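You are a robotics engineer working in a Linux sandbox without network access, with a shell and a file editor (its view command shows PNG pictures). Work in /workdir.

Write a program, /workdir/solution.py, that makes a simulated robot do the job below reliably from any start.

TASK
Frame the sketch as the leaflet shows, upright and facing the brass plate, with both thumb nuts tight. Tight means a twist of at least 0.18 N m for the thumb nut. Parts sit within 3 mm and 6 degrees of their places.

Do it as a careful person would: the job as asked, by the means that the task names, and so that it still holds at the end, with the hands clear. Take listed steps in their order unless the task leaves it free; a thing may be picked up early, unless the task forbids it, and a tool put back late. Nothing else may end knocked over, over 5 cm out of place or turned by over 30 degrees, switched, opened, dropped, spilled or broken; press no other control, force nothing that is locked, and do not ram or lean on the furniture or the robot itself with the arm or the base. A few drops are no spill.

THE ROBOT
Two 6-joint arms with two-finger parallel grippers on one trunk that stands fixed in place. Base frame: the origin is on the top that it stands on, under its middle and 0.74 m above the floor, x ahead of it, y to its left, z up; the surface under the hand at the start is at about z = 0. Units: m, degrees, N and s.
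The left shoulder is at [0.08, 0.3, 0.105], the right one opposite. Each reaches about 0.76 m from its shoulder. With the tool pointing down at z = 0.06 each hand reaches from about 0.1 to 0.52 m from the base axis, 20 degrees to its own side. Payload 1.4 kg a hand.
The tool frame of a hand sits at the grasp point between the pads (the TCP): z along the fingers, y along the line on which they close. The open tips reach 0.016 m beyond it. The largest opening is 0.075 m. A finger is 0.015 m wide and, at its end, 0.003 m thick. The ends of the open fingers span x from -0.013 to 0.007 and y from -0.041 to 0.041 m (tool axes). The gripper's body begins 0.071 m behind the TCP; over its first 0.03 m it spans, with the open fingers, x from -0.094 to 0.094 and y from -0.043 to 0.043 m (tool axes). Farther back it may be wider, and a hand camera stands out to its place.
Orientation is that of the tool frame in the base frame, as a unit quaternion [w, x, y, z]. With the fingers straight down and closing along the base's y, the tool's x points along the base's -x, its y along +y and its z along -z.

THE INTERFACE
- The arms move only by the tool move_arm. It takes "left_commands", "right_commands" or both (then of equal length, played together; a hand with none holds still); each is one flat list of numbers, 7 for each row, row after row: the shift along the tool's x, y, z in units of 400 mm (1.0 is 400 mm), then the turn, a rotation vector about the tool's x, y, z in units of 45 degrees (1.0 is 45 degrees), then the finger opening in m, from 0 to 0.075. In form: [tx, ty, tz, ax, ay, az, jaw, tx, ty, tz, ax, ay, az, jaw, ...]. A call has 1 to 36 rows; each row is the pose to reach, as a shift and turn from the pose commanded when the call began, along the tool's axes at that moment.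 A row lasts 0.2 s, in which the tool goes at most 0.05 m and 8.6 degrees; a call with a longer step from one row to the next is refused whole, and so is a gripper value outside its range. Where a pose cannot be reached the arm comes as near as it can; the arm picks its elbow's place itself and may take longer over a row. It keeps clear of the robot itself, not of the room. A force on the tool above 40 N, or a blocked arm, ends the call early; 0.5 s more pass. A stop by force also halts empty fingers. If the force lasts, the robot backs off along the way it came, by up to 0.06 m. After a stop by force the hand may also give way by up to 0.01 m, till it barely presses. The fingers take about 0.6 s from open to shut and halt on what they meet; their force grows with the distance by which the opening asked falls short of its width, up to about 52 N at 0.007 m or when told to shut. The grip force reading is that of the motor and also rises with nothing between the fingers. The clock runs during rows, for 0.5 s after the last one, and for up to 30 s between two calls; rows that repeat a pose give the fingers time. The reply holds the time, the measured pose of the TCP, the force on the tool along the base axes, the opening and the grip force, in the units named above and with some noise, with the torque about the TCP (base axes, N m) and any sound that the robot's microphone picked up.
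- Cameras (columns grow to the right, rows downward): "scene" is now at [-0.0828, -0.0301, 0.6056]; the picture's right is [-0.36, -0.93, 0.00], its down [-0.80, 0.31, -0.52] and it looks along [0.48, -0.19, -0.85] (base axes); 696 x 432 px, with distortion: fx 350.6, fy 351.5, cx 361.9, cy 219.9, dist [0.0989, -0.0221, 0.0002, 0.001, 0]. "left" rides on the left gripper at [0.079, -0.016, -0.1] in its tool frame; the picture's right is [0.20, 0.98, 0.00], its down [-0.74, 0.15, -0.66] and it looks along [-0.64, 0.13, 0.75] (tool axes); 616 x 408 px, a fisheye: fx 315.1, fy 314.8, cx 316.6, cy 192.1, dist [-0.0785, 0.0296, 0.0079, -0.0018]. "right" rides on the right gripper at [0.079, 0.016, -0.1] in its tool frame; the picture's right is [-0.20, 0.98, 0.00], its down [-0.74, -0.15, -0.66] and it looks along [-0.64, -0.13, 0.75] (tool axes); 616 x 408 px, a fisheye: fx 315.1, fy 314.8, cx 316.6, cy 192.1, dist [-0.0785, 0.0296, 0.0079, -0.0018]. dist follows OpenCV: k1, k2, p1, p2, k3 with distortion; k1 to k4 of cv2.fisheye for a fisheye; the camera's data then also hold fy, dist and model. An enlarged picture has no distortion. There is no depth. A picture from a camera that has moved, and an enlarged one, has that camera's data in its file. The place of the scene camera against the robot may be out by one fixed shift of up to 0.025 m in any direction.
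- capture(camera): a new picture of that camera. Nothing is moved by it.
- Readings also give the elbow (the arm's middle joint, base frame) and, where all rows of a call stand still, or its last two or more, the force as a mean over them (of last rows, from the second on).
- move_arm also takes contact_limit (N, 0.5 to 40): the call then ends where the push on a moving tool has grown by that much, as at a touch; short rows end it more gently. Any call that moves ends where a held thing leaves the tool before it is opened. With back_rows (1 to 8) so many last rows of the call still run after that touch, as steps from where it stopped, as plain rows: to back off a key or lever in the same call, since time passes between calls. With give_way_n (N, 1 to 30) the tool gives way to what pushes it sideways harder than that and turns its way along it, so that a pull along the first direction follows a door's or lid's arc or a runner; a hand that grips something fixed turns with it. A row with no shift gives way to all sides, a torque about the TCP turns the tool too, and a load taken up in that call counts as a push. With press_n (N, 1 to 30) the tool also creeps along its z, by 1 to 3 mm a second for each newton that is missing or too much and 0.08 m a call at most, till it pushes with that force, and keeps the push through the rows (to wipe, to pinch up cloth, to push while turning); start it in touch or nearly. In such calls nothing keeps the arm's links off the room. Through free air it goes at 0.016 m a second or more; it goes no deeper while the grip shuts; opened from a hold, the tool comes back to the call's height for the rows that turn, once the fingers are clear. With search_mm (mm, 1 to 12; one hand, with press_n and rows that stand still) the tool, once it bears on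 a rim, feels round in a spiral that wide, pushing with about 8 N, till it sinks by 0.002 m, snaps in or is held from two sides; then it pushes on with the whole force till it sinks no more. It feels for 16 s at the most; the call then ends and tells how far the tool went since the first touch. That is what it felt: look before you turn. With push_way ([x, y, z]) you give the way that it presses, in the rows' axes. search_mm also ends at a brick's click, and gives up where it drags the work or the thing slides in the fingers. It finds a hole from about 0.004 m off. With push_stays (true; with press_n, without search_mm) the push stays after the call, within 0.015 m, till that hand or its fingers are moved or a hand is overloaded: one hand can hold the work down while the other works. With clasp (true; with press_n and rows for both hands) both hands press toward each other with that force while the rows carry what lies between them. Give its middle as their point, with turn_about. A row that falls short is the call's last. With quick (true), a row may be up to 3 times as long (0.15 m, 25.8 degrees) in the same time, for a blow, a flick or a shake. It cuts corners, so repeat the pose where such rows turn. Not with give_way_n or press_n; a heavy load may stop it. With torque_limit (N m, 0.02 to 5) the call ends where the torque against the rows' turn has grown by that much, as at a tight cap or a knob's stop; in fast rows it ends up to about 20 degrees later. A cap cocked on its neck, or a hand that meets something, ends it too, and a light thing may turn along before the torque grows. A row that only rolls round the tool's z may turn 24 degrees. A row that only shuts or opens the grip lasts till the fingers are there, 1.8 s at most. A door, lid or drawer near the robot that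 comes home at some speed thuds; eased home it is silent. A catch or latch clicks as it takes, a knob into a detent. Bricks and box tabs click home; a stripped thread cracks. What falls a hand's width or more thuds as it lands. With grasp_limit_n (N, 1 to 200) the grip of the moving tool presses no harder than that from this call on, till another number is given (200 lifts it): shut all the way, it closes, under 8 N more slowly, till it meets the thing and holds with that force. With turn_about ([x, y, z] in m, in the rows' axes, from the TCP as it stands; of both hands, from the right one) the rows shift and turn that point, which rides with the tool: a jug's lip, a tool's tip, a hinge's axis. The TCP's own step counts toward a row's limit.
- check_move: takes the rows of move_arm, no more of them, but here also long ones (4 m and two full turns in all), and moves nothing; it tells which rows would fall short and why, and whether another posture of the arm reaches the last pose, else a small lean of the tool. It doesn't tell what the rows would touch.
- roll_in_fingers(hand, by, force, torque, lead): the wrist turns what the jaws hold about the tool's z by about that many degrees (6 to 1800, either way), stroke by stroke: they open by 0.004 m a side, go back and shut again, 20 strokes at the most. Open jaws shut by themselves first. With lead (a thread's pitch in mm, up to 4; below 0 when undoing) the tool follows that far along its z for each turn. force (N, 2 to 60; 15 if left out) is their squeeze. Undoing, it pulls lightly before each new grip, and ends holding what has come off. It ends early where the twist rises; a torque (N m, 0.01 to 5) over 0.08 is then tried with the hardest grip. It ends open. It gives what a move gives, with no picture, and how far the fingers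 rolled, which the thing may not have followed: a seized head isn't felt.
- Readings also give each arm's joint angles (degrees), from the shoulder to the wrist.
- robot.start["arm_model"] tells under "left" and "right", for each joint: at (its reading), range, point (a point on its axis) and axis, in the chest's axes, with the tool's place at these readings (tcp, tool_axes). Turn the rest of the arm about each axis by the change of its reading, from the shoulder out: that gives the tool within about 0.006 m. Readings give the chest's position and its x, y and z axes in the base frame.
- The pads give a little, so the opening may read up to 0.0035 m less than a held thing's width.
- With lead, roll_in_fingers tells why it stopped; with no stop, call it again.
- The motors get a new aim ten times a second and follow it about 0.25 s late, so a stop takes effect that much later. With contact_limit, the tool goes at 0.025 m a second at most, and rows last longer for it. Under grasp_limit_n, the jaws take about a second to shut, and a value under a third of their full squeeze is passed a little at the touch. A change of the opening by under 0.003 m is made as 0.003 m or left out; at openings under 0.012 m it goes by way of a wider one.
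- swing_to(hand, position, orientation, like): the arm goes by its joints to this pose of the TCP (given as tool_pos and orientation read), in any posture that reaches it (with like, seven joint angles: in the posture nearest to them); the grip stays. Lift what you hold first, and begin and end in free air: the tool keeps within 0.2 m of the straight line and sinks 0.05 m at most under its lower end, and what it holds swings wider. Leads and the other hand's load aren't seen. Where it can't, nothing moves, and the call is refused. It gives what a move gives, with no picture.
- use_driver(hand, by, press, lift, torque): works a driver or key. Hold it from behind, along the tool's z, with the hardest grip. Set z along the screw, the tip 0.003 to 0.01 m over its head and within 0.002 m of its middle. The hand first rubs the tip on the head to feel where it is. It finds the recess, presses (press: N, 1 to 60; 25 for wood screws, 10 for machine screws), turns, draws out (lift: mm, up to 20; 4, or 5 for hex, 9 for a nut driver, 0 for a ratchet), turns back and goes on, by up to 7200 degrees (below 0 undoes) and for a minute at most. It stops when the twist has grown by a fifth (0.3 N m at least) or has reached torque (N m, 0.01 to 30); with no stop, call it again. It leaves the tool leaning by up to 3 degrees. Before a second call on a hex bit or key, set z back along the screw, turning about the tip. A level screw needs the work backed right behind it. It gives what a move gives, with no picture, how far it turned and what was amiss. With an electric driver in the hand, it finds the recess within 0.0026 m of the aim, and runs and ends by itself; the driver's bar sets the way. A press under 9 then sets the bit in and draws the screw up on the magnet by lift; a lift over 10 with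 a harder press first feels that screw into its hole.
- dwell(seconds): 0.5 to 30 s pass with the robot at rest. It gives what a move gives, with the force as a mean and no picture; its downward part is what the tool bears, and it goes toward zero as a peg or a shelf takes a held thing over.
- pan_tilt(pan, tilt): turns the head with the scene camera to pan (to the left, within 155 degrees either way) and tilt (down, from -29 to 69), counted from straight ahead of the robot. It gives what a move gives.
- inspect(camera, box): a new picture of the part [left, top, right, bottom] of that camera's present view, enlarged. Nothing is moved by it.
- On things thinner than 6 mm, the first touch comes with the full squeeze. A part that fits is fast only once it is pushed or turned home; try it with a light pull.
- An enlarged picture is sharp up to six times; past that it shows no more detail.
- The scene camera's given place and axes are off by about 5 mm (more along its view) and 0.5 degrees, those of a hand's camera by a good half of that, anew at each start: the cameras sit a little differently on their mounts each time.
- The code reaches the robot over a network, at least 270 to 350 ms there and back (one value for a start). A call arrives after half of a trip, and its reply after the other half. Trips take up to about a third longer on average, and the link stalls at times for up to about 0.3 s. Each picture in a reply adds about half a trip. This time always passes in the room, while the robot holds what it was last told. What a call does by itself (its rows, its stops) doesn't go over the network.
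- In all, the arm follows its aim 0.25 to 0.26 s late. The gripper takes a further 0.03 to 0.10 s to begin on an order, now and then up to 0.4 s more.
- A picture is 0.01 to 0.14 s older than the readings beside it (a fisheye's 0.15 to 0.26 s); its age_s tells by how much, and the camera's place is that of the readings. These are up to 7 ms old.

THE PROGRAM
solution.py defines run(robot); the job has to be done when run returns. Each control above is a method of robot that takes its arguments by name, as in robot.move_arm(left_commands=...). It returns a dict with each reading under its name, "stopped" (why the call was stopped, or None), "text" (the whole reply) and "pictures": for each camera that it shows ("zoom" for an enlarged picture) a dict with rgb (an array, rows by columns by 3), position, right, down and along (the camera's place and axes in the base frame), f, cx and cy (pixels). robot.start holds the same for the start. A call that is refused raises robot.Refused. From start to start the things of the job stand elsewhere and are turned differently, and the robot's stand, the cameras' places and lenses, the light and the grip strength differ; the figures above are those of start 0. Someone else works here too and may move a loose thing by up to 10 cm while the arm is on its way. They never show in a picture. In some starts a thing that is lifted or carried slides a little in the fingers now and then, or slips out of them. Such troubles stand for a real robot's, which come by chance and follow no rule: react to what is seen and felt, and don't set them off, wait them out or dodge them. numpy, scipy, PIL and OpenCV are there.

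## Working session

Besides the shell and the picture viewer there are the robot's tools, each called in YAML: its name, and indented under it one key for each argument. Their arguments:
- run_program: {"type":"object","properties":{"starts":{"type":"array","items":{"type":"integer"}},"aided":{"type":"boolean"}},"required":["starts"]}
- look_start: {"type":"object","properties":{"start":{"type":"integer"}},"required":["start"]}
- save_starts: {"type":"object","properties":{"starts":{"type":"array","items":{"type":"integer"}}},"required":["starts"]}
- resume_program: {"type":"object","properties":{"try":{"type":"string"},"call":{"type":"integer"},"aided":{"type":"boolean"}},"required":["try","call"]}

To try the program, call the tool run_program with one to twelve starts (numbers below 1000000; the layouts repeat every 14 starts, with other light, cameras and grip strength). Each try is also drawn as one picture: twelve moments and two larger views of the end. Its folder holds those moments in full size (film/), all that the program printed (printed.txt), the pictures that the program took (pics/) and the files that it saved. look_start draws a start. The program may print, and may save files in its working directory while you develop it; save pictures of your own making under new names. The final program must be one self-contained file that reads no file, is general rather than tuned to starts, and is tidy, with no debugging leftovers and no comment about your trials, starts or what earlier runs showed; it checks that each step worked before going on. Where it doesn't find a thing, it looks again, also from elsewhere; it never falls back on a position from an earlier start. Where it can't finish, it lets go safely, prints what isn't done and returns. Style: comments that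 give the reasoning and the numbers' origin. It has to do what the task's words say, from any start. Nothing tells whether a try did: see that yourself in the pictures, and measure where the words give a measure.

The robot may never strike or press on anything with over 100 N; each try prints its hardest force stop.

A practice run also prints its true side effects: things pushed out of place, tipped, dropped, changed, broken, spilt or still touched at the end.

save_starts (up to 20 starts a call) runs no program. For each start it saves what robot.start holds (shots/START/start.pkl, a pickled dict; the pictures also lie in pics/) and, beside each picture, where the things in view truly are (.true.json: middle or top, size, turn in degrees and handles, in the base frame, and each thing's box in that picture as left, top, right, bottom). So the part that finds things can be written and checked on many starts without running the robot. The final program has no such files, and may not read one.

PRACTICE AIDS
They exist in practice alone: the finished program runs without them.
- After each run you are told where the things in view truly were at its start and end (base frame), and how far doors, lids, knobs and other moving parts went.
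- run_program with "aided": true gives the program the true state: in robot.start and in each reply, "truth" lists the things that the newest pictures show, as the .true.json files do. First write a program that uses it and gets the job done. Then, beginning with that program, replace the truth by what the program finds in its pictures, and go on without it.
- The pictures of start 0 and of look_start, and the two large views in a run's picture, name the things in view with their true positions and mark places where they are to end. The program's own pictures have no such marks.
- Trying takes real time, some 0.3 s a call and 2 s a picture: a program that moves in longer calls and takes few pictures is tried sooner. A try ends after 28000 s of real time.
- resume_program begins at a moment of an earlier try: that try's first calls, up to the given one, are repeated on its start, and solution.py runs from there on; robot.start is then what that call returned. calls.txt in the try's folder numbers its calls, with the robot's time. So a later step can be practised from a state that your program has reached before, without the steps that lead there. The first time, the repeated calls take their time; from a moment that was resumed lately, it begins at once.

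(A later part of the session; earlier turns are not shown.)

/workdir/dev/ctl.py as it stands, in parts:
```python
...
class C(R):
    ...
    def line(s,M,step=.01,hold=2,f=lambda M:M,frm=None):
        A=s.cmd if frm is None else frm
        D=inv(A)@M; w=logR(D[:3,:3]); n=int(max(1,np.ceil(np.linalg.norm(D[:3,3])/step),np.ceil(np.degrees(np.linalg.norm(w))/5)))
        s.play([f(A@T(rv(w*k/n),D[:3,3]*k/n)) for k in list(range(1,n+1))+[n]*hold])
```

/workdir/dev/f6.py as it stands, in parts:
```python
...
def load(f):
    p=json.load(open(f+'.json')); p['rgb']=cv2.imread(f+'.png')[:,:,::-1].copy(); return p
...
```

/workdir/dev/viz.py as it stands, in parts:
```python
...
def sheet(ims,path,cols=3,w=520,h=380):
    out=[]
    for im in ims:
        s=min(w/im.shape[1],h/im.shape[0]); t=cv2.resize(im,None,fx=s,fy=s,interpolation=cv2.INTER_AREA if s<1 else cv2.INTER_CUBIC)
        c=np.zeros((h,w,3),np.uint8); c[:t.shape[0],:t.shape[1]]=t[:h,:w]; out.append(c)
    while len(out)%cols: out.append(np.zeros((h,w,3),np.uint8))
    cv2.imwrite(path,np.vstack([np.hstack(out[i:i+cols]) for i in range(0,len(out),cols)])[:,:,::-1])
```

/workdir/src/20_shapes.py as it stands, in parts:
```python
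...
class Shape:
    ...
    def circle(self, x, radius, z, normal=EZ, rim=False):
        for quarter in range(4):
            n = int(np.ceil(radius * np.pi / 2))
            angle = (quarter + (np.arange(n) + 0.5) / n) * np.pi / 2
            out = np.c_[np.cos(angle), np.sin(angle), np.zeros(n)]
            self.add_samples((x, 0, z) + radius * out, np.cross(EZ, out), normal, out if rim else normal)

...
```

```bash
cd /workdir; cat src/50_arm.py src/60_scene.py
```

```text
# ---------------------------------------------------------------- the arm
# Its bulk is a set of balls (x, y, z, radius), fitted to its outline in pictures.

def finger_balls():
    """One finger, a flat triangle that thickens toward the palm, with its pad at y = 0."""
    balls = []
    for z, x0, x1, thick in ((14, -6, 6, 4), (9, -10, 7, 4.5), (3, -14, 7, 6), (-4, -20, 8, 7.5), (-13, -30, 9, 10),
                             (-24, -42, 9, 14), (-37, -60, 10, 19), (-50, -80, 11, 24), (-64, -94, 11, 28)):
        r = thick / 2
        balls += [(x, r, z, r) for x in np.linspace(x0 + r, x1 - r, int((x1 - x0) / (1.7 * r)) + 1)]
    return np.array(balls) * MM


FINGER = finger_balls()
PALM = np.array([(x, y, -82, 21) for x in (-74, -53, -32, -11) for y in (-24, 0, 24)]
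                + [(-44, 0, z, 32) for z in (-115, -145, -175)] + [(-78, 0, -102, 22)]) * MM
CAMERA = np.array([(88, 17, -112, 18)] + [(x, 8 + x / 10, -119, 9) for x in (0, 16, 32, 48, 64)]) * MM
LIMBS = [np.array(balls) * MM for balls in (
    [(0, 0, -75, 55), (20, 0, -10, 60)],
    [(0, 0, 264, 60), (0, 0, 215, 56)] + [(0, 0, z, 42) for z in (165, 125, 85, 45)],
    [(-55, 0, 40, 56)] + [(-60, 0, z, 40) for z in (90, 130, 170, 210)] + [(-60, 0, 245, 48)],
    [(0, 0, 40, 42), (-45, 0, 74, 40), (-72, 0, 74, 42)])]
# The head's leaning pole, and the flat plate under the right arm.
FIXTURES = np.array([(0, 0, 0, 58)] + [(-0.28 * z, 0, z, 26) for z in range(50, 450, 35)]
                    + [(60 + x, -300 + y, -12, 28) for x in (-18, 18) for y in (-82, -55, 55, 82)]) * MM

# The joints stick until the command leads by about STICK, then slide while it leads by SLIDE.
STICK = np.array([0.5, 0.85, 0.95, 0.72, 0.8, 0.72]) * DEG
SLIDE = np.array([0.3, 0.45, 0.7, 0.5, 0.55, 0.55]) * DEG
STIFFNESS = np.array([80, 80, 80, 10, 10, 10])   # N m a radian, from the sag under a known weight
OPEN = 0.075


class Trouble(Exception):
    """A step went wrong, but may be tried again."""


class Camera(Node):
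    def __init__(self, name, data, parent, local, sigmas):
        super().__init__(parent.belief, parent, local, sigmas)
        self.name, self.lens, self.table_colour = name, Lens(data), None


class Arm:
    def __init__(self, robot, belief, hand):
        self.robot, self.hand = robot, hand
        self.tool = Tool(belief, hand)
        self.note(robot.start)
        self.aim = self.q             # the joint angles last commanded
        self.trim = np.zeros(6)       # what a command needs on top to end where it says
        self.jaw = min(self.width, OPEN)
        self.load = None
        data = robot.start["pictures"][hand]
        self.camera = Camera(hand, data, self.tool, inv(forward(hand, self.q)) @ given_pose(data), spread(2.5, 0.3))

    @property
    def q(self):
        return self.tool.q

    def note(self, reply):
        j = np.array(reply[self.hand + "_joint angles"])
        mirror = -1 if self.hand == "left" else 1
        q = np.array([mirror * j[0], j[1], j[3], j[4], mirror * (j[5] - 90), mirror * j[6]]) * DEG
        # The angles are rounded more coarsely than the TCP's place, so the latter corrects them.
        frames = link_frames(self.hand, q)
        slopes = (adjoint(shift(*-frames[6, :3, 3])) @ joint_twists(frames))[:3]
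        miss = reply[self.hand + "_tool_pos"] - frames[6, :3, 3]
        self.tool.read(q + slopes.T @ np.linalg.solve(slopes @ slopes.T + 0.01 * np.eye(3), miss))
        self.width, self.reply = reply[self.hand + "_width"], reply

    def hand_balls(self, width):
        """Fingers first, in the tool's axes."""
        finger, mirror = FINGER + (0, width / 2, 0, 0), (1, -1, 1, 1)
        return np.vstack([finger, finger * mirror, PALM, CAMERA * (mirror if self.hand == "left" else 1)])

    def balls(self, q, width):
        """The hand's balls, then the limbs' from the wrist back to the foot."""
        frames = self.tool.frames(q)
        groups = [(6, self.hand_balls(width))] + list(enumerate(LIMBS))[::-1]
        centres = np.concatenate([apply(frames[..., link, :, :], balls[:, :3]) for link, balls in groups], -2)
        return centres, np.concatenate([balls[:, 3] for _, balls in groups])

    def give(self, q):
        """How far the soft joints yield to the weight in the hand."""
        if self.load is None:
            return 0 * q
        frames = link_frames(self.hand, q)
        middle = apply(frames[..., 6, :, :] @ self.load.local, [self.load.shape.size * EZ / 2])
        torque = np.cross(middle - frames[..., :6, :3, 3], -9.81 * self.load.mass * EZ)
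        return (torque * joint_axes(frames)).sum(-1) / STIFFNESS

    def play(self, path, **options):
        """Commands one row for each set of joint angles."""
        path = np.array(path)
        path = path + self.trim - self.give(path)
        while len(path):
            moves = np.array([unstep(M) for M in inv(forward(self.hand, self.aim)) @ forward(self.hand, path[:36])])
            # A rotation vector wraps round at a half turn, so a call ends well before that.
            moves = moves[np.maximum.accumulate(norm(moves[:, 3:])) < 120 * DEG]
            rows = np.c_[moves[:, :3] / 0.4, moves[:, 3:] / (45 * DEG), np.full(len(moves), self.jaw)]
            reply = self.robot.move_arm(**{self.hand + "_commands": rows.ravel().tolist()}, **options)
            self.note(reply)
            self.aim, path = path[len(moves) - 1], path[len(moves):]
            if reply["stopped"]:
                self.lose_aim()
                raise Trouble("the arm was stopped: " + reply["stopped"])

    def lose_aim(self):
        """After a call that the robot ended by itself, the readings are the best guess of its command."""
        self.aim = self.q + self.trim - self.give(self.q)

    @property
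    def wanted(self):
        """The readings that the present command stands for."""
        return self.aim - self.trim + self.give(self.aim)

    def glide(self, *stops, pace=1.0):
        """Through these joint angles in free air, easing in and out at each."""
        path = [self.wanted]
        for stop in stops:
            start = path[-1]
            poses = forward(self.hand, np.linspace(start, stop, 9))
            moves = np.array([unstep(M) for M in inv(poses[:-1]) @ poses[1:]])
            # At the eased move's fastest, a row goes 40 mm or turns 7 degrees.
            rows = 8 * np.pi / 2 * max(norm(moves[:, :3]).max() / 0.04, norm(moves[:, 3:]).max() / (7 * DEG))
            fractions = (1 - np.cos(np.linspace(0, np.pi, int(rows / pace) + 3)[1:])) / 2
            path += list(start + np.outer(fractions, stop - start))
        self.play(path[1:] + path[-1:])

    def follow(self, path):
        """Keeps close to a path of readings, each joint commanded ahead by its friction."""
        speeds = np.gradient(np.vstack([self.q, path]), axis=0)[1:] * len(path)
        led = path + SLIDE * np.clip(speeds / (0.4 * DEG), -1, 1)
        self.play([*led, led[-1], led[-1], path[-1]])

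    def straight(self, M, mm_a_row=6):
        """Takes the true tool along a straight line to the pose M."""
        move = unstep(inv(self.tool.pose) @ M)
        rows = int(max(norm(move[:3]) / (mm_a_row * MM), norm(move[3:]) / (mm_a_row * 0.5 * DEG))) + 2
        path = self.tool.readings_for(between(self.tool.pose, M, np.arange(1, rows + 1) / rows))
        if range_left(path).min() < -1.5 * DEG:
            raise Trouble("a straight move is out of reach")
        self.follow(np.clip(path, Q_LOW, Q_HIGH))

    def settle(self, q, free=True):
        """Friction would leave each joint up to a degree short. Rocking all of them about the goal,
        less and less, leaves about a tenth. In free air, what then remains is put down to the trim."""
        if abs(q - self.wanted).max() > 1.5 * DEG:
            self.glide(q)
        swings = np.repeat([1.5, -1.4, 1.3, -1.2, 1.1, -1, 0.9, -0.8, 0.7, -0.6, 0.5, 0], 3)
        swings = np.convolve(swings, [0.5, 0.5])[:36]
        self.play(q + np.outer(swings, np.array([0.5, 0.6, 1.1, 0.8, 0.9, 0.9]) * DEG))
        if free:
            miss = q - self.q
            self.trim = np.clip(self.trim + np.where(abs(miss) > 0.25 * DEG, 0.85, 0.4) * miss, -3 * DEG, 3 * DEG)

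    def set_jaw(self, width):
        self.jaw = min(width, OPEN)
        self.play([self.wanted] * 4)
# ---------------------------------------------------------------- looking at the table

class Scene:
    """The robot, the parts, and the ways to find and measure them."""

    def __init__(self, robot):
        self.robot = robot
        belief = self.belief = Belief()
        self.table = Node(belief)
        self.arm, self.idle_arm = Arm(robot, belief, "right"), Arm(robot, belief, "left")
        data = robot.start["pictures"]["scene"]
        self.head = Camera("scene", data, self.table, given_pose(data), spread(12, 0.6))
        self.base = Part(belief, "base", base_shape(), BASE_GRIPS, lift=0.05, mass=0.5)
        self.rack = Part(belief, "rack", rack_shape())
        self.rail = Part(belief, "top rail", rail_shape(), RAIL_GRIPS)
        self.sides = [Part(belief, "side", side_shape(), SIDE_GRIPS, lift=0.05) for _ in range(2)]
        self.nuts = [Part(belief, "thumb nut", nut_shape(), NUT_GRIPS) for _ in range(2)]
        self.sketch = Part(belief, "sketch", sheet_shape(None), SHEET_GRIPS)
        self.mount = Part(belief, "mount", sheet_shape(None, window=True), SHEET_GRIPS)
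        self.pane = Part(belief, "pane", sheet_shape(None), SHEET_GRIPS)
        self.sheets = [self.sketch, self.mount, self.pane]
        self.loose = [self.base, self.rack, self.rail, *self.sides, *self.nuts]
        self.bounds = np.array([0.5, 0.2])   # the x and y up to which the table holds nothing but the parts

    def parts(self):
        return [part for part in self.loose + self.sheets if part.found]

    # -- pictures

    def robot_balls(self):
        balls = [np.c_[arm.balls(arm.q, arm.width)] for arm in (self.arm, self.idle_arm)]
        return np.vstack(balls + [FIXTURES])

    def balls_before(self, camera):
        """The robot's balls in the camera's axes, without those of the camera's own housing."""
        balls = self.robot_balls()
        balls[:, :3] = apply(inv(camera.pose), balls[:, :3])
        return balls[norm(balls[:, :3]) > balls[:, 3] + 0.02]

    def cover(self, camera, part):
        """A test for what the robot and the other parts hide from the camera. The pane hides nothing."""
        balls = self.balls_before(camera) + (0, 0, 0, 1 * MM)
        others = [(camera.seen_from(other), other.shape.boxes) for other in self.parts()
                  if other not in (part, self.pane)]

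        def hidden(points):
            covered = behind_balls(points, np.zeros(3), balls)
            for M, boxes in others:
                covered |= behind_boxes(apply(M, points), M[:3, 3], boxes)
            return covered
        return hidden

    def snap(self, camera):
        picture = Picture(self.robot.capture(camera=camera.name)["pictures"][camera.name], camera)
        if camera.table_colour is None:
            # Most of what lies ahead of the robot is bare table.
            spots = np.mgrid[0.05:0.4:0.01, -0.55:0.15:0.01, 0:1].reshape(3, -1).T
            M = inv(camera.pose)
            spots = spots[picture.shows(M, spots) & ~behind_balls(apply(M, spots), np.zeros(3), self.balls_before(camera))]
            u, v = picture.pixels(M, spots).astype(int).T
            camera.table_colour = np.median(picture.log[v, u], 0)
        return picture

    def zoom(self, camera, points, border=6):
        """An enlarged picture of these points of the room, or None if they aren't in view."""
        M, lens = inv(camera.pose), camera.lens
        points = points[lens.shows(M, points, border=0)]
        if len(points) == 0:
            return None
        uv = lens.pixels(M, points)
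        middle, half = (uv.min(0) + uv.max(0)) / 2, np.maximum(np.ptp(uv, axis=0) / 2 + border, 30)
        box = np.r_[np.maximum(middle - half, 0), np.minimum(middle + half, lens.size)]
        return Picture(self.robot.inspect(camera=camera.name, box=box.astype(int).tolist())["pictures"]["zoom"], camera)

    def in_view(self, camera, part):
        """The part's edges that the camera should see, as points of the room, one a millimetre."""
        M = part.seen_from(camera)
        points = part.shape.edges_from(inv(M)[:3, 3])[:, :3]
        points = points[camera.lens.shows(M, points)]
        covered = behind_boxes(points, inv(M)[:3, 3], part.shape.boxes) | self.cover(camera, part)(apply(M, points))
        return apply(part.pose, points[~covered])

    # -- measuring

    def measure(self, picture, part):
        """Takes the part's fit into the belief. True: it is there. False: it isn't. None: can't tell."""
        camera = picture.camera
        hidden = self.cover(camera, part)
        match = best_match(picture, part.shape, part.seen_from(camera), part.doubt(camera), hidden)
        if match is None:
            return None
        if not match.convinces(hidden):
            return False
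        self.belief.update(part, camera, match.misfit)
        return True

    def look(self, camera, part, *others):
        """An enlarged picture of the part, in which the others are measured too."""
        points = self.in_view(camera, part)
        if len(points) < 25:
            return None
        doubt = np.sqrt(np.linalg.eigvalsh(part.doubt(camera)[:3, :3]).max())
        border = 6 + 2.5 * doubt * camera.lens.data["f"] / norm(points - camera.pose[:3, 3]).mean()
        picture = self.zoom(camera, points, border)
        for other in others:
            self.measure(picture, other)
        return self.measure(picture, part)

    # -- finding

    def overview(self, camera):
        """A whole picture, kept with what is needed to search it later. Known parts in it set the camera right."""
        picture = self.snap(camera)
        for part in (self.base, self.rack, self.rail):
            if part.parent is self.table and len(self.in_view(camera, part)) > 300:
                self.measure(picture, part)
        picture.q, picture.free = self.arm.q, np.ones(picture.size[::-1], np.float32)
        balls = self.balls_before(camera)
        balls = balls[balls[:, 2] > 0.2 * norm(balls[:, :3])]
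        for uv, ball in zip(picture.pixels(np.eye(4), balls[:, :3]), balls):
            rim = ball[:3] + 1.1 * ball[3] * np.vstack([np.eye(3), -np.eye(3)])
            radius = np.percentile(norm(picture.pixels(np.eye(4), rim) - uv), 70) + 3
            cv2.circle(picture.free, uv.astype(int).tolist(), int(min(radius, 200)), 0, -1)
        return picture

    def viewpoint(self, picture):
        """Where that picture was taken from, by what is known now."""
        camera = picture.camera
        if camera is self.head:
            return camera.pose
        return self.arm.tool.frames(picture.q)[6] @ camera.seen_from(self.arm.tool)

    def candidates(self, part, pictures):
        """Poses on the table at which the part would cover pixels of its colour in all pictures."""
        cell, views = 4 * MM, []
        xs, ys = np.arange(-0.08, 0.54, cell), np.arange(-0.68, 0.28, cell)
        for picture in pictures:
            M, free = inv(self.viewpoint(picture)), picture.free.copy()
            for other in self.parts():
                for lo, hi in other.shape.hull if other is not part else ():
                    corners = apply(other.pose, box_corners(lo - 2 * MM, hi + 2 * MM))
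                    if apply(M, corners)[:, 2].min() > 0.02:
                        cv2.fillConvexPoly(free, cv2.convexHull(picture.pixels(M, corners).astype(np.int32)), 0)
            views.append((picture, M, free))
        found = []
        for rest in part.shape.rests:
            length, width, height = np.ptp(apply(rest, part.shape.corners()), axis=0)
            seen, coloured = np.zeros((2, len(xs), len(ys)))
            for z in height * np.array([0.15, 0.5, 0.85]):
                grid = np.stack(np.meshgrid(xs, ys, z, indexing="ij"), -1)[:, :, 0]
                for picture, M, free in views:
                    uv = picture.pixels(M, grid)
                    weight = picture.shows(M, grid) * picture.lookup(free, uv) / 3
                    seen += weight
                    coloured += weight * picture.lookup(picture.colours[part.shape.colour], uv)
            reach = np.arange(-28, 29) * cell
            scores, yaws = [], np.arange(0, 180, 6 if length > 0.05 else 45) * DEG
            for yaw in yaws:
                along = np.add.outer(reach * np.cos(yaw), reach * np.sin(yaw))
                across = np.add.outer(-reach * np.sin(yaw), reach * np.cos(yaw))
                outline = ((abs(along) < length / 2) & (abs(across) < width / 2)).astype(float)
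                outline /= outline.sum()
                scores.append(cv2.filter2D(coloured, -1, outline) / (cv2.filter2D(seen, -1, outline) + 0.5))
            score, turn = np.max(scores, 0), np.argmax(scores, 0)
            for _ in range(4):
                i, j = np.unravel_index(score.argmax(), score.shape)
                found.append((score[i, j], on_table(xs[i], ys[j], yaws[turn[i, j]]), rest))
                score[np.hypot.outer(xs - xs[i], ys - ys[j]) < max(0.03, 0.4 * length)] = 0
        return [(spot, rest) for score, spot, rest in sorted(found, key=lambda f: -f[0]) if score > 0.3]

    def confirm(self, part, spot, rest, camera):
        """Fits the part to an enlarged picture of a candidate, in each way that it could be turned."""
        shape = part.shape
        slim = np.ptp(apply(rest, shape.corners()), axis=0)[0] < 0.05   # its outline doesn't tell its turn
        turns = np.arange(0, 360 / shape.turn_symmetry, 20 if slim else 180) * DEG
        sigmas = abs(adjoint(pose(rest[:3, :3].T))) @ spread((6, 6, 0.1), (0.05, 0.05, 8 if slim else 4))
        part.put(self.table, spot @ rest, sigmas)
        seen = len(self.in_view(camera, part))
        if seen < 0.6 * len(Match.all_in_view(shape, part.seen_from(camera))):
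            part.parent = None
            return None
        picture = self.zoom(camera, part.corners(), 16)
        hidden, tried = self.cover(camera, part), []
        for turn in turns:
            part.put(self.table, spot @ spin(2, turn) @ rest, sigmas)
            match = best_match(picture, shape, part.seen_from(camera), part.doubt(camera), hidden)
            if match is not None:
                tried.append((match.explained * (1 + match.marks_seen()), turn, match))
        if tried:
            _, turn, match = max(tried, key=lambda t: t[0])
            if match.convinces(hidden):
                part.put(self.table, spot @ spin(2, turn) @ rest, sigmas)
                self.belief.update(part, camera, match.misfit)
                return True
        part.parent = None
        return False
```

```bash
cd /workdir; cat src/70_plans.py src/80_handling.py; cat dev/harness.py; cat solution.py; cat dev/build.py dev/l dev/v
```

```text
# ---------------------------------------------------------------- where the arm can go

class Room:
    """What the arm has to keep clear of. places maps parts to their poses, real or imagined."""

    def __init__(self, scene, places):
        self.scene, self.arm, self.places = scene, scene.arm, places
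        self.boxes = [(inv(M), (lo + hi) / 2, (hi - lo) / 2) for part, M in places.items() for lo, hi in part.shape.hull]
        idle = np.c_[scene.idle_arm.balls(scene.idle_arm.q, OPEN)]
        self.balls = np.vstack([idle[idle[:, 3] > 12 * MM] + (0, 0, 0, 10 * MM), FIXTURES])

    @classmethod
    def now(cls, scene, without=()):
        return cls(scene, {part: part.pose for part in scene.parts() if part not in (scene.arm.load, *without)})

    def changed(self, places, without=()):
        return Room(self.scene, {part: M for part, M in {**self.places, **places}.items() if part not in without})

    def gaps(self, centres, radii):
        """The distance from each ball to the nearest thing, the table aside."""
        x, y, z = np.moveaxis(centres, -1, 0)
        # The leaflet leans back just beyond the farthest part; other work lies to the left of the parts.
        far, left = self.scene.bounds
        gap = np.minimum(np.maximum(far + 0.35 * z - x, z - 0.28), np.maximum(left - y, z - 0.11))
        gap = np.minimum(gap, np.maximum(norm(centres[..., :2] - FOOT[self.arm.hand][:2]) - 0.058, z - 0.16))
        flat = centres.reshape(-1, 3)
        gap = np.minimum(gap.ravel(), (cdist(flat, self.balls[:, :3]) - self.balls[:, 3]).min(1))
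        low = flat[:, 2] < 0.25
        flat, nearest = flat[low], gap[low]
        for M, middle, half in self.boxes:
            nearest = np.minimum(nearest, norm(np.maximum(abs(apply(M, flat) - middle) - half, 0)))
        gap[low] = nearest
        return gap.reshape(x.shape) - radii

    def clearance(self, q, width, load=None, held=None, table=0.0):
        """The least gap at each posture. held is the load's pose in the tool; table is added to gaps above it."""
        centres, radii = self.arm.balls(q, width)
        centres, radii = centres[..., :-5, :], radii[:-5]   # the last five make up the shoulder
        if load is not None:
            skin = apply(self.arm.tool.frames(q)[..., 6, :, :] @ held, load.shape.skin)
            centres, radii = np.concatenate([centres, skin], -2), np.r_[radii, np.full(skin.shape[-2], 1 * MM)]
        return np.minimum(self.gaps(centres, radii), centres[..., 2] - radii + table).min(-1)

    def route(self, start, goal, width, load=None, held=None):
        """Joint angles to stop at on a clear way to the goal, or None. A heavy load stays low and level."""
        rng, heavy = np.random.default_rng(0), load is not None and load.mass > 0.2
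        ends = self.clearance(np.array([start, goal]), width, load, held)

        def via(fraction, wildness):
            q = start + fraction * (goal - start)
            change = rng.normal(size=6) * wildness * np.array([25, 20, 20, 0, 0 if heavy else 15, 40]) * DEG
            change[1:3] -= rng.uniform(0, 1, 2) * np.array([8, 3] if heavy else [30, 12]) * DEG
            change[3] = -change[1] - change[2]
            return np.clip(q + change, Q_LOW + 3 * DEG, Q_HIGH - 3 * DEG)

        def cost(way):
            stops = np.array([start, *way])
            height = forward(self.arm.hand, stops)[:, 2, 3].max()
            return norm(np.diff(stops, axis=0) * (1, 1.5, 1.5, 0.5, 0.5, 0.4)).sum() + 25 * heavy * height

        def clear(way, margin):
            stops = [start, *way]
            path = np.vstack([np.linspace(a, b, int(abs(b - a).max() / (2.5 * DEG)) + 2) for a, b in zip(stops, way)])
            run = np.r_[0, np.cumsum(norm(np.diff(forward(self.arm.hand, path)[:, :3, 3], axis=0)))]
            # Near its ends the way may be as tight as they are.
            need = np.minimum(margin, np.minimum(ends[0] + 0.2 * run, ends[1] + 0.2 * (run[-1] - run)) - 2 * MM)
            return all((self.clearance(path[part], width, load, held) > need[part]).all()
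                       for part in (slice(2, None, 5), slice(None)))

        if clear([goal], 0.02):
            return [goal]
        for margin, wildness in ((0.02, 0.25), (0.02, 1.0), (0.012, 0.6)):
            ways = [[via(rng.uniform(), wildness), goal] for _ in range(60)]
            ways += [[via(rng.uniform(-0.1, 0.3), wildness / 2), via(rng.uniform(0.7, 1.1), wildness / 2), goal]
                     for _ in range(140)]
            for way in sorted(ways, key=cost):
                if clear(way, margin):
                    return way
        return None


# ---------------------------------------------------------------- grips

class Grip:
    """The tool's pose on a part. With turn 0 the fingers close along the part's y and lean toward its +x."""

    def __init__(self, x, z, turn, lean, width, opening, cost, back=0):
        self.pose = shift(x * MM, 0, z * MM) @ spin(2, turn * DEG) @ spin(1, -lean * DEG) @ DOWN @ shift(z=-back * MM)
        self.width, self.opening, self.cost = width * MM, opening * MM, cost


# The wrist can't point the fingers straight down above about 0.18 m, so tall lifts need a leaning grip.
SIDE_GRIPS = [Grip(0, 82, turn, lean, 24 if turn % 180 else 36, 58 if turn % 180 else 66,
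                   abs(abs(lean) - 28) / 15 + 0.5 * (turn % 180 > 0) + back / 8, back)
              for turn in (0, 90, 180, 270) for lean in range(-56, 64, 7) for back in (0, 8)]
# Sheets are taken near the top edge, so that the fingers needn't go far in between them.
SHEET_GRIPS = [Grip(-way * x, 96, 90 - way * 90, lean, 2.9, 30, abs(lean - 28) / 15 + x / 40)
               for way in (1, -1) for x in (0, 20, 40) for lean in range(14, 64, 7)]
# On low parts the fingertips, 16 mm beyond the TCP, stay 3 mm above the table.
RAIL_GRIPS = [Grip(x, 3 + 16 * np.cos(lean * DEG) + 6 * abs(np.sin(lean * DEG)), turn, lean, 36, 62,
                   abs(lean - 10) / 20 + abs(x) / 25)
              for turn in (0, 180) for x in (-40, -20, 0, 20, 40) for lean in range(-20, 41, 10)]
NUT_GRIPS = [Grip(0, 19, turn, lean, 26, 52, abs(lean) / 10) for turn in range(0, 360, 15) for lean in (0, 8, 16)]
# The base is too wide for the jaws. Pinched along its length, a rod bears its weight without swinging.
BASE_GRIPS = [Grip(x, 100, turn, lean, 5.4, 40, abs(lean) / 10)
              for x in (-79, 79) for turn in (90, 270) for lean in (-15, 0, 15)]


@dataclass
class Carry:
    grip: Grip
    twin: np.ndarray   # which of the part's look-alike poses the grip refers to
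    goal: int
    cost: float


def plan_carry(room, part, start, goals, rise):
    """The best grip for taking the part from start to one of the goals, coming down on it from rise above."""
    tool = room.arm.tool
    options = list(itertools.product(part.grips, part.shape.twins, range(len(goals))))
    grips = np.array([grip.pose for grip, _, _ in options])
    picks = start @ np.array([twin for _, twin, _ in options]) @ grips
    places = np.array(goals)[[goal for _, _, goal in options]] @ grips
    q = tool.readings_for(np.stack([picks, shift(z=part.lift) @ picks, places, shift(z=rise) @ places], 1))
    spare = range_left(q).min(1) / DEG
    # A wrist turned far sideways nears its singular posture, and needs room.
    costs = np.array([grip.cost for grip, _, _ in options]) + np.maximum(9 - spare, 0) / 2 + (abs(q[..., 4]).max(1)) ** 2
    room, best = room.changed({}, without=[part]), None
    for i in sorted(np.nonzero(spare > 2.5)[0], key=costs.__getitem__):
        if best is not None and costs[i] > best.cost:
            break
        grip, twin, goal = options[i]
        gap = min(room.clearance(q[i, :2], grip.opening, table=6 * MM).min(),
                  room.clearance(q[i, 2:], grip.width + 10 * MM, table=6 * MM).min())
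        cost = costs[i] + max(12 - gap / MM, 0) / 3
        if gap > 4 * MM and (best is None or cost < best.cost):
            best = Carry(grip, twin, goal, cost)
    return best
# ---------------------------------------------------------------- finding and handling the parts

class Unfinished(Exception):
    """The job can't go on."""


class Handler(Scene):
    # The hand's camera looks straight down from 0.37 m, with the hand well above everything.
    LOOKOUT = np.array([0, -20, 100, 86, -20, 100]) * DEG

    def go(self, goal):
        """To these readings by a clear way."""
        arm = self.arm
        held = arm.load and arm.load.seen_from(arm.tool)
        way = Room.now(self).route(arm.q, goal, arm.jaw if arm.load is None else arm.width, arm.load, held)
        if way is None:
            raise Trouble("no clear way for the arm")
        arm.glide(*way, pace=1.0 if arm.load is None else 0.7)

    def survey(self, parts, turns=(-90, -55, -20, 15, 50)):
        """Looks the table over with both cameras and finds those of the parts that aren't known."""
        arm, pictures = self.arm, []
        for turn in sorted(turns, reverse=bool(arm.q[0] > 0)):
            goal = self.LOOKOUT + turn * DEG * np.eye(6)[0]
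            if pictures:
                arm.glide(goal)
            else:
                self.go(goal)
            if len(pictures) == 0 or turn in (min(turns), max(turns)):
                pictures.append(self.overview(self.head))
                self.find([part for part in parts if part in (self.base, self.rack)], pictures, tries=1, by_hand=False)
            pictures.append(self.overview(arm.camera))
        self.find(parts, pictures)

    def find(self, parts, pictures, tries=3, by_hand=True):
        for part in parts:
            if part.found:
                continue
            for spot, rest in self.candidates(part, pictures)[:tries]:
                if (self.confirm(part, spot, rest, self.head) or
                        by_hand and self.view_from_above(part, spot @ rest) and self.confirm(part, spot, rest, self.arm.camera)):
                    break
            if part is self.rack and part.found:
                self.find_sheets()

    def find_sheets(self):
        """The rack's front is the long side toward the robot."""
        rack = self.rack
        if rack.pose[:2, 1] @ rack.pose[:2, 3] < 0:
            rack.hand_to(self.table, twin=spin(2, np.pi))
        for sheet, slot in zip(self.sheets, (1, 0, -1)):
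            sheet.put(rack, shift(0, slot * SLOT_PITCH, SLOT_FLOOR) @ spin(0, -3 * DEG), spread((1, 0.7, 0.2), (2.5, 0.1, 0.4)))

    def view_from_above(self, part, M):
        """Brings the hand's camera to where it sees a part at the pose M."""
        arm = self.arm
        middle = apply(M, [part.shape.size * EZ / 2])[0]
        # This point of the tool's axes is in the clear part of the picture, 0.25 m from the camera.
        sight = shift(0, 0, -0.14)
        views = np.array([pose(p=middle) @ spin(2, turn) @ spin(1, lean) @ spin(0, sway) @ DOWN @ sight
                          for turn in np.arange(0, 360, 15) * DEG for lean in np.array([-30, -15, 0, 15]) * DEG
                          for sway in np.array([-25, 0, 25]) * DEG])
        q = arm.tool.readings_for(views)
        eyes = (views @ arm.camera.local)[:, :3, 3]
        costs = abs(norm((eyes - middle)[:, :2]) - 0.11) * 20 + norm(q - arm.q) / 3
        room = Room.now(self).changed({part: M})
        for i in sorted(np.nonzero(range_left(q) > 3 * DEG)[0], key=costs.__getitem__):
            blocked = any(behind_boxes(apply(inv(N), [middle]), apply(inv(N), eyes[i]), other.shape.hull)[0]
                          for other, N in room.places.items() if other is not part)
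            if not blocked and room.clearance(q[i], arm.jaw) > 0.03:
                self.go(q[i])
                return True
        return False
"""dev wrapper: logs to log.txt, saves overlays, checkpoints"""
import sys,pickle,time,os,traceback
sys.path.insert(0,'/workdir/dev')
import main; from main import *; from dbg import overlay
np.set_printoptions(suppress=True,linewidth=200,precision=2)
class St: calls=0; t0=time.time(); pics=0; truth={}; f=None; n=0; sim=0
def log(*a):
    if St.f is None: St.f=open('log.txt','a')
    print('[%d %.0fs]'%(St.calls,time.time()-St.t0),*a,file=St.f,flush=True)
main.log=log
class Rob:
    def __init__(s,r): s.r=r; s.start=r.start; s.Refused=r.Refused
    def __getattr__(s,n):
        if n.startswith('__') or n=='r': raise AttributeError(n)
        def f(**k):
            o=getattr(s.r,n)(**k); St.calls+=1
            if o.get('truth'): St.truth=o['truth']
            if n not in('capture','inspect'):
                t=o['text']
                if o.get('stopped') or n not in('move_arm',) or 'sound' in t or 'hear' in t: log(n,'|',o.get('stopped'),'|',' ; '.join(l for l in t.split('\n') if not l.startswith(('left_','right_','chest','head','time')))[:400])
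            return o
        return f
    def __reduce__(s): return (int,())
def fmt(M):
    d=unstep(M); return '%s %s'%(np.round(d[:3]/MM,1),np.round(d[3:]/DEG,1))
def save(m,tag):
    os.makedirs('ov',exist_ok=True); St.n+=1
    cv2.imwrite('ov/%04d_%02d_%s.jpg'%(St.calls,St.n%100,tag.replace(' ','')),overlay(m)[:,:,::-1],[1,88])
_bm=main.best_match; _me=Scene.measure; _cf=Scene.confirm
def bm(p,sh,M,S,h):
    m=_bm(p,sh,M,S,h); St.m=m; St.M=M; St.h=h
    if m is not None: St.all.append(m)
    with open('cases.pkl','ab') as f: pickle.dump(dict(call=St.calls,lens={k:v for k,v in p.data.items() if k!='rgb'},colour=p.camera.table_colour,name=St.name,M=M,S=S,cells=[c.cell_contents for c in h.__closure__]),f)
    return m
St.all=[]; main.best_match=bm
def me(s,pic,part):
    St.all=[]; St.name=part.name; r=_me(s,pic,part); m=St.m
    if m is None: log('   see',pic.camera.name,part.name,'-')
    else: log('   see',pic.camera.name,part.name,r,'n%d q%.2f s%.0f c%.2f'%(len(m.points),m.quality,m.surprise,m.colour_share(St.h)),fmt(inv(St.M)@m.M)); save(m,pic.camera.name+'_'+part.name)
    return r
def cf(s,part,spot,rest,cam):
    St.all=[]; St.name=part.name; r=_cf(s,part,spot,rest,cam); A=sorted(St.all,key=lambda m:-m.explained*(1+m.marks_seen()))
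    log('  confirm',cam.name,part.name,r,fmt(spot),'rest',np.round(rest[2,:3]),' '.join('e%.0f/q%.2f/s%.0f/c%.2f'%(m.explained,m.quality,m.surprise,m.colour_share(St.h)) for m in A[:4]))
    if A: save(A[0],'cf_'+cam.name+'_'+part.name)
    return r
Scene.measure=me; Scene.confirm=cf
def checkpoint(job,name):
    with open('ck_%d_%s.pkl'%(St.calls,name),'wb') as f: pickle.dump((St.calls,job),f)
    log('CHECKPOINT',name)
def restore(path,robot):
    St.calls,job=pickle.load(open(path,'rb')); r=Rob(robot)
    job.robot=job.arm.robot=job.idle_arm.robot=r
    return job
def report(job):
    for p in job.loose+job.sheets:
        if p.found: M=p.pose; log('   at',p.name,np.round(apply(M,[p.shape.size*EZ/2])[0]/MM,1),'yaw %.1f'%(heading(M[:3,0])/DEG),'up',np.round(M[2,:3],2))
        else: log('   MISSING',p.name)
    t=job.arm.tool; x=job.belief.x; log('   cal',x[t.offset]/DEG,x[t.sag]/DEG,x[t.foot]/spread(1,1),x[job.arm.camera.block]/spread(1,1),x[job.head.block]/spread(1,1))
import sys; sys.path.insert(0,'/workdir/dev')
from harness import *
def run(robot):
    j=Handler(Rob(robot)); arm=j.arm
    j.overview(j.head)
    arm.glide(arm.q-np.array([0,30,0,0,0,0])*DEG)
    j.survey(j.loose)
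    report(j); checkpoint(j,'survey')
import glob,sys
code='\n\n'.join(open(f).read().rstrip('\n')+'\n' for f in sorted(glob.glob('/workdir/src/*.py')))
open('/workdir/dev/main.py','w').write(code)
if 'final' in sys.argv: open('/workdir/solution.py','w').write(code)
#!/bin/bash
# show log of the newest run (or given)
d=${1:-$(ls -d /workdir/runs/* | tail -1)}; cat $d/log.txt
#!/usr/bin/env python
# montage of overlay files matching patterns in a run: v RUN cols size pat...
import sys,glob,cv2; sys.path.insert(0,'/workdir/dev')
from viz import sheet
r=sorted(glob.glob('/workdir/runs/'+sys.argv[1]+'*'))[-1]; cols=int(sys.argv[2]); w=int(sys.argv[3]); ims=[]
for p in sys.argv[4:]:
    for f in sorted(glob.glob(r+'/ov/'+p+'*') or glob.glob(r+'/'+p+'*.png')or glob.glob(r+'/'+p+'*.jpg')):
        im=cv2.imread(f)[:,:,::-1].copy(); cv2.putText(im,f.split('/')[-1][:-4],(4,18),0,.6,(255,255,0),2); ims.append(im)
sheet(ims[-cols*4:],'/tmp/a.png',cols,w,int(w*.8)); print(len(ims))
```

View /workdir/start0/pics/000_scene.png

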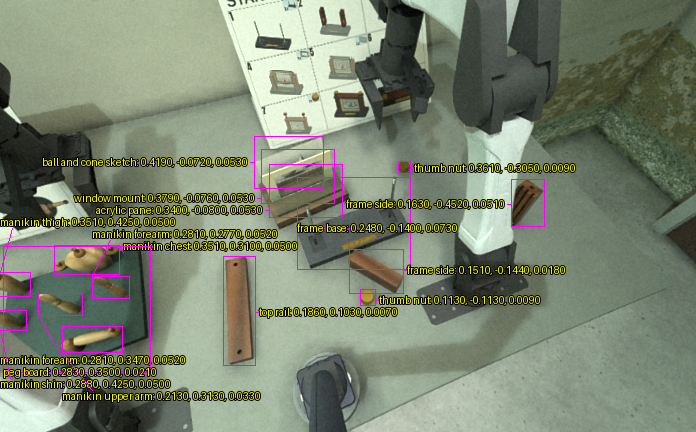

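```bash
cd /workdir; ls runs; ls runs/013_start0; ls shots/0 shots/0/pics; cat shots/0/pics/000_scene.true.json | head -c 2500; echo; cat dev/dbg.py; cat dev/viz.py; python -c "
import pickle
L=pickle.load(open('dev/layouts.pkl','rb'))
for k in L: print(k,L[k])
" | cut -c1-900 | head -3
```

```text
002_start2
003_start0
004_start0
005_start12
006_start12
007_start0
008_start0
009_start0
010_start0
011_start0
012_start0
013_start0
013_start13
013_start5
013_start9
calls.txt
cases.pkl
ck_24_survey.pkl
film
film.png
log.txt
ov
pics
printed.txt
solution.py
shots/0:
pics
start.pkl

shots/0/pics:
000_left.json
000_left.png
000_left.true.json
000_right.json
000_right.png
000_right.true.json
000_scene.json
000_scene.png
000_scene.true.json
{"time_s": 0.0, "things": [{"name": "frame base", "centre": [0.248, -0.14, 0.073], "size": [0.21, 0.08, 0.145], "yaw": -89.0, "tilt": 0, "foot_top_z": [0.0, 0.145], "box": [297, 177, 410, 269]}, {"name": "frame side", "centre": [0.163, -0.452, 0.051], "size": [0.024, 0.036, 0.102], "yaw": -73.0, "tilt": 0, "foot_top_z": [0.0, 0.102], "box": [511, 179, 544, 226]}, {"name": "frame side", "centre": [0.151, -0.144, 0.018], "size": [0.024, 0.036, 0.102], "yaw": 126.0, "tilt": 90, "foot_top_z": [0.0, 0.036], "box": [349, 249, 403, 293]}, {"name": "ball and cone sketch", "centre": [0.419, -0.072, 0.053], "size": [0.14, 0.003, 0.096], "yaw": -84.0, "tilt": 3, "foot_top_z": [0.005, 0.101], "box": [254, 136, 323, 188]}, {"name": "window mount", "centre": [0.379, -0.076, 0.053], "size": [0.14, 0.003, 0.096], "yaw": -84.0, "tilt": 3, "foot_top_z": [0.005, 0.101], "box": [261, 149, 334, 203]}, {"name": "acrylic pane", "centre": [0.34, -0.08, 0.053], "size": [0.14, 0.003, 0.096], "yaw": -84.0, "tilt": 3, "foot_top_z": [0.005, 0.101], "box": [269, 164, 342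, 217]}, {"name": "top rail", "centre": [0.186, 0.103, 0.007], "size": [0.184, 0.036, 0.014], "yaw": -9.0, "tilt": 0, "foot_top_z": [0.0, 0.014], "box": [223, 256, 255, 365]}, {"name": "thumb nut", "centre": [0.113, -0.113, 0.009], "size": [0.026, 0.026, 0.018], "yaw": -145.0, "tilt": 0, "foot_top_z": [0.0, 0.018], "box": [360, 289, 375, 305]}, {"name": "thumb nut", "centre": [0.361, -0.305, 0.009], "size": [0.026, 0.026, 0.018], "yaw": 15.0, "tilt": 0, "foot_top_z": [0.0, 0.018], "box": [398, 161, 410, 173]}, {"name": "manikin chest", "centre": [0.351, 0.31, 0.05], "size": [0.094, 0.034, 0.071], "yaw": -90.0, "tilt": 0, "foot_top_z": [0.014, 0.085], "box": [54, 245, 119, 274]}, {"name": "manikin forearm", "centre": [0.281, 0.277, 0.052], "size": [0.015, 0.015, 0.076], "yaw": -90.0, "tilt": 0, "foot_top_z": [0.014, 0.09], "box": [92, 276, 129, 298]}, {"name": "manikin forearm", "centre": [0.281, 0.347, 0.052], "size": [0.015, 0.015, 0.076], "yaw": -90.0, "tilt": 0, "foot_top_z": [0.014, 0.09], "box": [38, 293, 82, 315]}, {"name": "manikin thigh", "centre": [0.351, 0.425, 0.05], "size": [0.024, 0.024, 0.071], "yaw": -90.0, "tilt": 0, "foot_top_z": [0.014, 0.085], "box": [-5, 272, 30, 296]}, {"name": "peg board", "centre": [0.283, 0.35, 0.021], "size": [0.2, 0.18, 0.042], "yaw": -90.0, "tilt": 0, "foot_top_z": [0.0, 0.042], "box": [3, 246, 150, 372]}, {"name": "manikin shin", "centre": [0.288, 0.425, 0.05], "size": [0.02,
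import numpy as np, cv2
from viz import sheet
def overlay(m,im=None,before=None):
    im=np.ascontiguousarray(m.picture.data['rgb']).copy() if im is None else im
    uv=m.picture.pixels(m.M,m.points)
    f=getattr(m,'fits',np.zeros(len(uv)))
    for u,w in zip(uv,f): cv2.circle(im,tuple(np.round(u*16).astype(int).tolist()),14,(0,255,0) if w>.4 else (255,0,0),-1,cv2.LINE_AA,4)
    return im
import json,glob
def loadpic(run,call):
    f=sorted(glob.glob('/workdir/runs/%s*/pics/%03d_*.png'%(run,call)))[-1]
    d=json.load(open(f[:-4]+'.json')); d['rgb']=cv2.imread(f)[:,:,::-1].copy(); return d
import pickle,main,types
SH={'base':main.base_shape,'rack':main.rack_shape,'top rail':main.rail_shape,'side':main.side_shape,'thumb nut':main.nut_shape,'sketch':lambda:main.sheet_shape(None),'pane':lambda:main.sheet_shape(None),'mount':lambda:main.sheet_shape(None,True)}
def cases(run,calls=None,name=None):
    r=sorted(glob.glob('/workdir/runs/%s*'%run))[-1]; idx={}; P={}
    for f in glob.glob(r+'/pics/*.json'):
        if 'true' in f: continue
        d=json.load(open(f)); idx[(d['f'],d['cx'],d['cy'],d.get('age_s'),tuple(d['position']))]=f[:-5]+'.png'
    f=open(r+'/cases.pkl','rb')
    while True:
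        try: c=pickle.load(f)
        except EOFError: return
        if calls is not None and c['call'] not in calls or name and c['name']!=name: continue
        d=c['lens']; k=(d['f'],d['cx'],d['cy'],d.get('age_s'),tuple(d['position']))
        if k not in P: P={k:main.Picture(dict(d,rgb=cv2.imread(idx[k])[:,:,::-1].copy()),types.SimpleNamespace(table_colour=c['colour']))}
        def hidden(points,balls=c['cells'][0],others=c['cells'][1]):
            cov=main.behind_balls(points,np.zeros(3),balls)
            for M,b in others: cov|=main.behind_boxes(main.apply(M,points),M[:3,3],b)
            return cov
        yield c['call'],c['name'],P[k],SH[c['name']](),c['M'],c['S'],hidden
import cv2,numpy as np
def sheet(ims,path,cols=3,w=520,h=380):
    out=[]
    for im in ims:
        s=min(w/im.shape[1],h/im.shape[0]); t=cv2.resize(im,None,fx=s,fy=s,interpolation=cv2.INTER_AREA if s<1 else cv2.INTER_CUBIC)
        c=np.zeros((h,w,3),np.uint8); c[:t.shape[0],:t.shape[1]]=t[:h,:w]; out.append(c)
    while len(out)%cols: out.append(np.zeros((h,w,3),np.uint8))
    cv2.imwrite(path,np.vstack([np.hstack(out[i:i+cols]) for i in range(0,len(out),cols)])[:,:,::-1])
0 [{'name': 'frame base', 'centre': [0.248, -0.14, 0.073], 'size': [0.21, 0.08, 0.145], 'yaw': -89.0, 'tilt': 0, 'foot_top_z': [0.0, 0.145]}, {'name': 'frame side', 'centre': [0.163, -0.452, 0.051], 'size': [0.024, 0.036, 0.102], 'yaw': -73.0, 'tilt': 0, 'foot_top_z': [0.0, 0.102]}, {'name': 'frame side', 'centre': [0.151, -0.144, 0.018], 'size': [0.024, 0.036, 0.102], 'yaw': 126.0, 'tilt': 90, 'foot_top_z': [0.0, 0.036]}, {'name': 'ball and cone sketch', 'centre': [0.419, -0.072, 0.053], 'size': [0.14, 0.003, 0.096], 'yaw': -84.0, 'tilt': 3, 'foot_top_z': [0.005, 0.101], 'box': [-21, 72, 19, 115]}, {'name': 'window mount',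 'centre': [0.379, -0.076, 0.053], 'size': [0.14, 0.003, 0.096], 'yaw': -84.0, 'tilt': 3, 'foot_top_z': [0.005, 0.101], 'box': [-9, 39, 7, 55]}, {'name': 'acrylic pane', 'centre': [0.34, -0.08, 0.053], 'size': [0.14, 0.003, 0.096], 'yaw': -84.0, 'tilt': 3, 'foot_top_z'
1 [{'name': 'frame base', 'centre': [0.252, -0.126, 0.073], 'size': [0.21, 0.08, 0.145], 'yaw': -91.0, 'tilt': 0, 'foot_top_z': [0.0, 0.145]}, {'name': 'frame side', 'centre': [0.225, -0.462, 0.051], 'size': [0.024, 0.036, 0.102], 'yaw': -70.0, 'tilt': 0, 'foot_top_z': [0.0, 0.102]}, {'name': 'frame side', 'centre': [0.159, -0.19, 0.051], 'size': [0.024, 0.036, 0.102], 'yaw': 119.0, 'tilt': 0, 'foot_top_z': [0.0, 0.102]}, {'name': 'ball and cone sketch', 'centre': [0.41, -0.13, 0.053], 'size': [0.14, 0.003, 0.096], 'yaw': -90.0, 'tilt': 3, 'foot_top_z': [0.005, 0.101]}, {'name': 'window mount', 'centre': [0.37, -0.13, 0.053], 'size': [0.14, 0.003, 0.096], 'yaw': -90.0, 'tilt': 3, 'foot_top_z': [0.005, 0.101]}, {'name': 'acrylic pane', 'centre': [0.33, -0.13, 0.053], 'size': [0.14, 0.003, 0.096], 'yaw': -90.0, 'tilt': 3, 'foot_top_z': [0.005, 0.101]}, {'name': 'top rail', 'centre': [0.246
2 [{'name': 'frame base', 'centre': [0.167, -0.143, 0.073], 'size': [0.21, 0.08, 0.145], 'yaw': 97.0, 'tilt': 0, 'foot_top_z': [0.0, 0.145]}, {'name': 'frame side', 'centre': [0.201, -0.331, 0.051], 'size': [0.024, 0.036, 0.102], 'yaw': 18.0, 'tilt': 0, 'foot_top_z': [0.0, 0.102]}, {'name': 'frame side', 'centre': [0.37, -0.305, 0.051], 'size': [0.024, 0.036, 0.102], 'yaw': -101.0, 'tilt': 0, 'foot_top_z': [0.0, 0.102]}, {'name': 'ball and cone sketch', 'centre': [0.412, -0.08, 0.053], 'size': [0.14, 0.003, 0.096], 'yaw': -99.0, 'tilt': 3, 'foot_top_z': [0.005, 0.101], 'box': [-23, 82, 11, 129]}, {'name': 'window mount', 'centre':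 [0.372, -0.074, 0.053], 'size': [0.14, 0.003, 0.096], 'yaw': -99.0, 'tilt': 3, 'foot_top_z': [0.005, 0.101], 'box': [-14, 54, 3, 75]}, {'name': 'acrylic pane', 'centre': [0.333, -0.068, 0.053], 'size': [0.14, 0.003, 0.096], 'yaw': -99.0, 'tilt': 3, 'foot_top_z'
```

```bash
cd /workdir; cat > dev/map.py <<'E'
import pickle,numpy as np,cv2,sys
sys.path.insert(0,'/workdir/dev')
from viz import sheet
L=pickle.load(open('/workdir/dev/layouts.pkl','rb'))
def px(p): return (int(170-p[1]*450),int(290-p[0]*450))
ims=[]
for k in range(14):
    im=np.full((330,450,3),240,np.uint8)
    for t in L[k]:
        c=np.array(t['centre'][:2]); s=t['size']; a=np.radians(t['yaw'])
        l,w=s[0],s[1]
        if t['tilt']>45: l,w=s[2],s[0]; a+=np.pi/2
        u=np.array([np.cos(a),np.sin(a)]); v=np.array([-u[1],u[0]])
        P=np.array([px(c+i*u*l/2+j*v*w/2) for i,j in((1,1),(1,-1),(-1,-1),(-1,1))])
        col={'frame base':(60,60,90),'frame side':(200,60,0),'top rail':(150,90,0),'thumb nut':(220,180,0)}.get(t['name'],(0,150,0))
        cv2.polylines(im,[P],True,col,2)
        if t['name']=='frame base': cv2.circle(im,px(c-v*.03),4,(220,180,0),-1)
        if t['name']=='frame side' and t['tilt']<45: cv2.line(im,px(c),px(c-u*.03),(255,0,0),1)
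    cv2.circle(im,px((.06,-.3)),int(.058*450),(0,0,0),1);cv2.circle(im,px((.06,-.3)),int(.275*450),(180,180,180),1); cv2.circle(im,px((0,0)),int(.058*450),(0,0,0),1)
    cv2.putText(im,str(k),(5,20),0,.7,(0,0,0),2); ims.append(im)
sheet(ims,'/tmp/a.png',4,450,330)
E
python dev/map.py; python -c "
import pickle
L=pickle.load(open('dev/layouts.pkl','rb'))
for k in L: print(k,[ (t['name'][-4:],t['centre'][:2],t['yaw'],t['tilt']) for t in L[k] if t['name'] in('frame side','thumb nut')])
"
```

```text
0 [('side', [0.163, -0.452], -73.0, 0), ('side', [0.151, -0.144], 126.0, 90), (' nut', [0.113, -0.113], -145.0, 0), (' nut', [0.361, -0.305], 15.0, 0)]
1 [('side', [0.225, -0.462], -70.0, 0), ('side', [0.159, -0.19], 119.0, 0), (' nut', [0.428, -0.281], -163.0, 0), (' nut', [0.285, -0.401], -113.0, 0)]
2 [('side', [0.201, -0.331], 18.0, 0), ('side', [0.37, -0.305], -101.0, 0), (' nut', [0.332, -0.226], 137.0, 0), (' nut', [0.19, 0.019], 31.0, 0)]
3 [('side', [0.429, -0.372], 50.0, 0), ('side', [0.234, -0.317], 170.0, 0), (' nut', [0.289, -0.428], -125.0, 0), (' nut', [0.333, -0.363], -154.0, 0)]
4 [('side', [0.004, -0.403], -155.0, 0), ('side', [0.42, -0.218], -141.0, 0), (' nut', [0.282, -0.489], 106.0, 0)]
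5 [('side', [0.33, -0.489], 134.0, 0), ('side', [0.216, -0.111], 35.0, 0), (' nut', [0.421, -0.37], 178.0, 0)]
6 [('side', [0.219, -0.386], 120.0, 0), ('side', [0.282, -0.356], -87.0, 0), (' nut', [0.363, -0.361], 43.0, 0), (' nut', [0.096, -0.126], -74.0, 0)]
7 [('side', [0.241, -0.263], 152.0, 0), ('side', [0.42, -0.328], 4.0, 0), (' nut', [0.27, -0.136], -8.0, 0)]
8 [('side', [0.363, -0.299], 34.0, 0), ('side', [0.424, -0.243], 13.0, 0), (' nut', [0.235, -0.301], -58.0, 0), (' nut', [0.292, -0.272], 122.0, 0)]
9 [('side', [0.227, -0.316], -16.0, 0), ('side', [0.405, -0.376], 152.0, 0), (' nut', [0.285, -0.249], 156.0, 0), (' nut', [0.284, -0.392], 85.0, 0)]
10 [('side', [0.129, -0.394], 55.0, 0), ('side', [0.179, -0.459], -10.0, 0), (' nut', [0.255, -0.284], 93.0, 0), (' nut', [0.278, -0.416], 83.0, 0)]
11 [('side', [0.249, -0.407], 87.0, 0), ('side', [0.171, -0.445], 64.0, 0), (' nut', [0.216, -0.243], 114.0, 0), (' nut', [0.27, -0.493], 30.0, 0)]
12 [('side', [0.221, -0.051], 113.0, 0), ('side', [0.108, -0.141], -176.0, 0), (' nut', [0.356, -0.273], -49.0, 0), (' nut', [0.26, -0.418], 142.0, 0)]
13 [('side', [0.329, -0.316], -21.0, 0), ('side', [0.389, -0.367], -34.0, 0), (' nut', [0.1, -0.073], 51.0, 0), (' nut', [0.281, -0.276], 174.0, 0)]
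```

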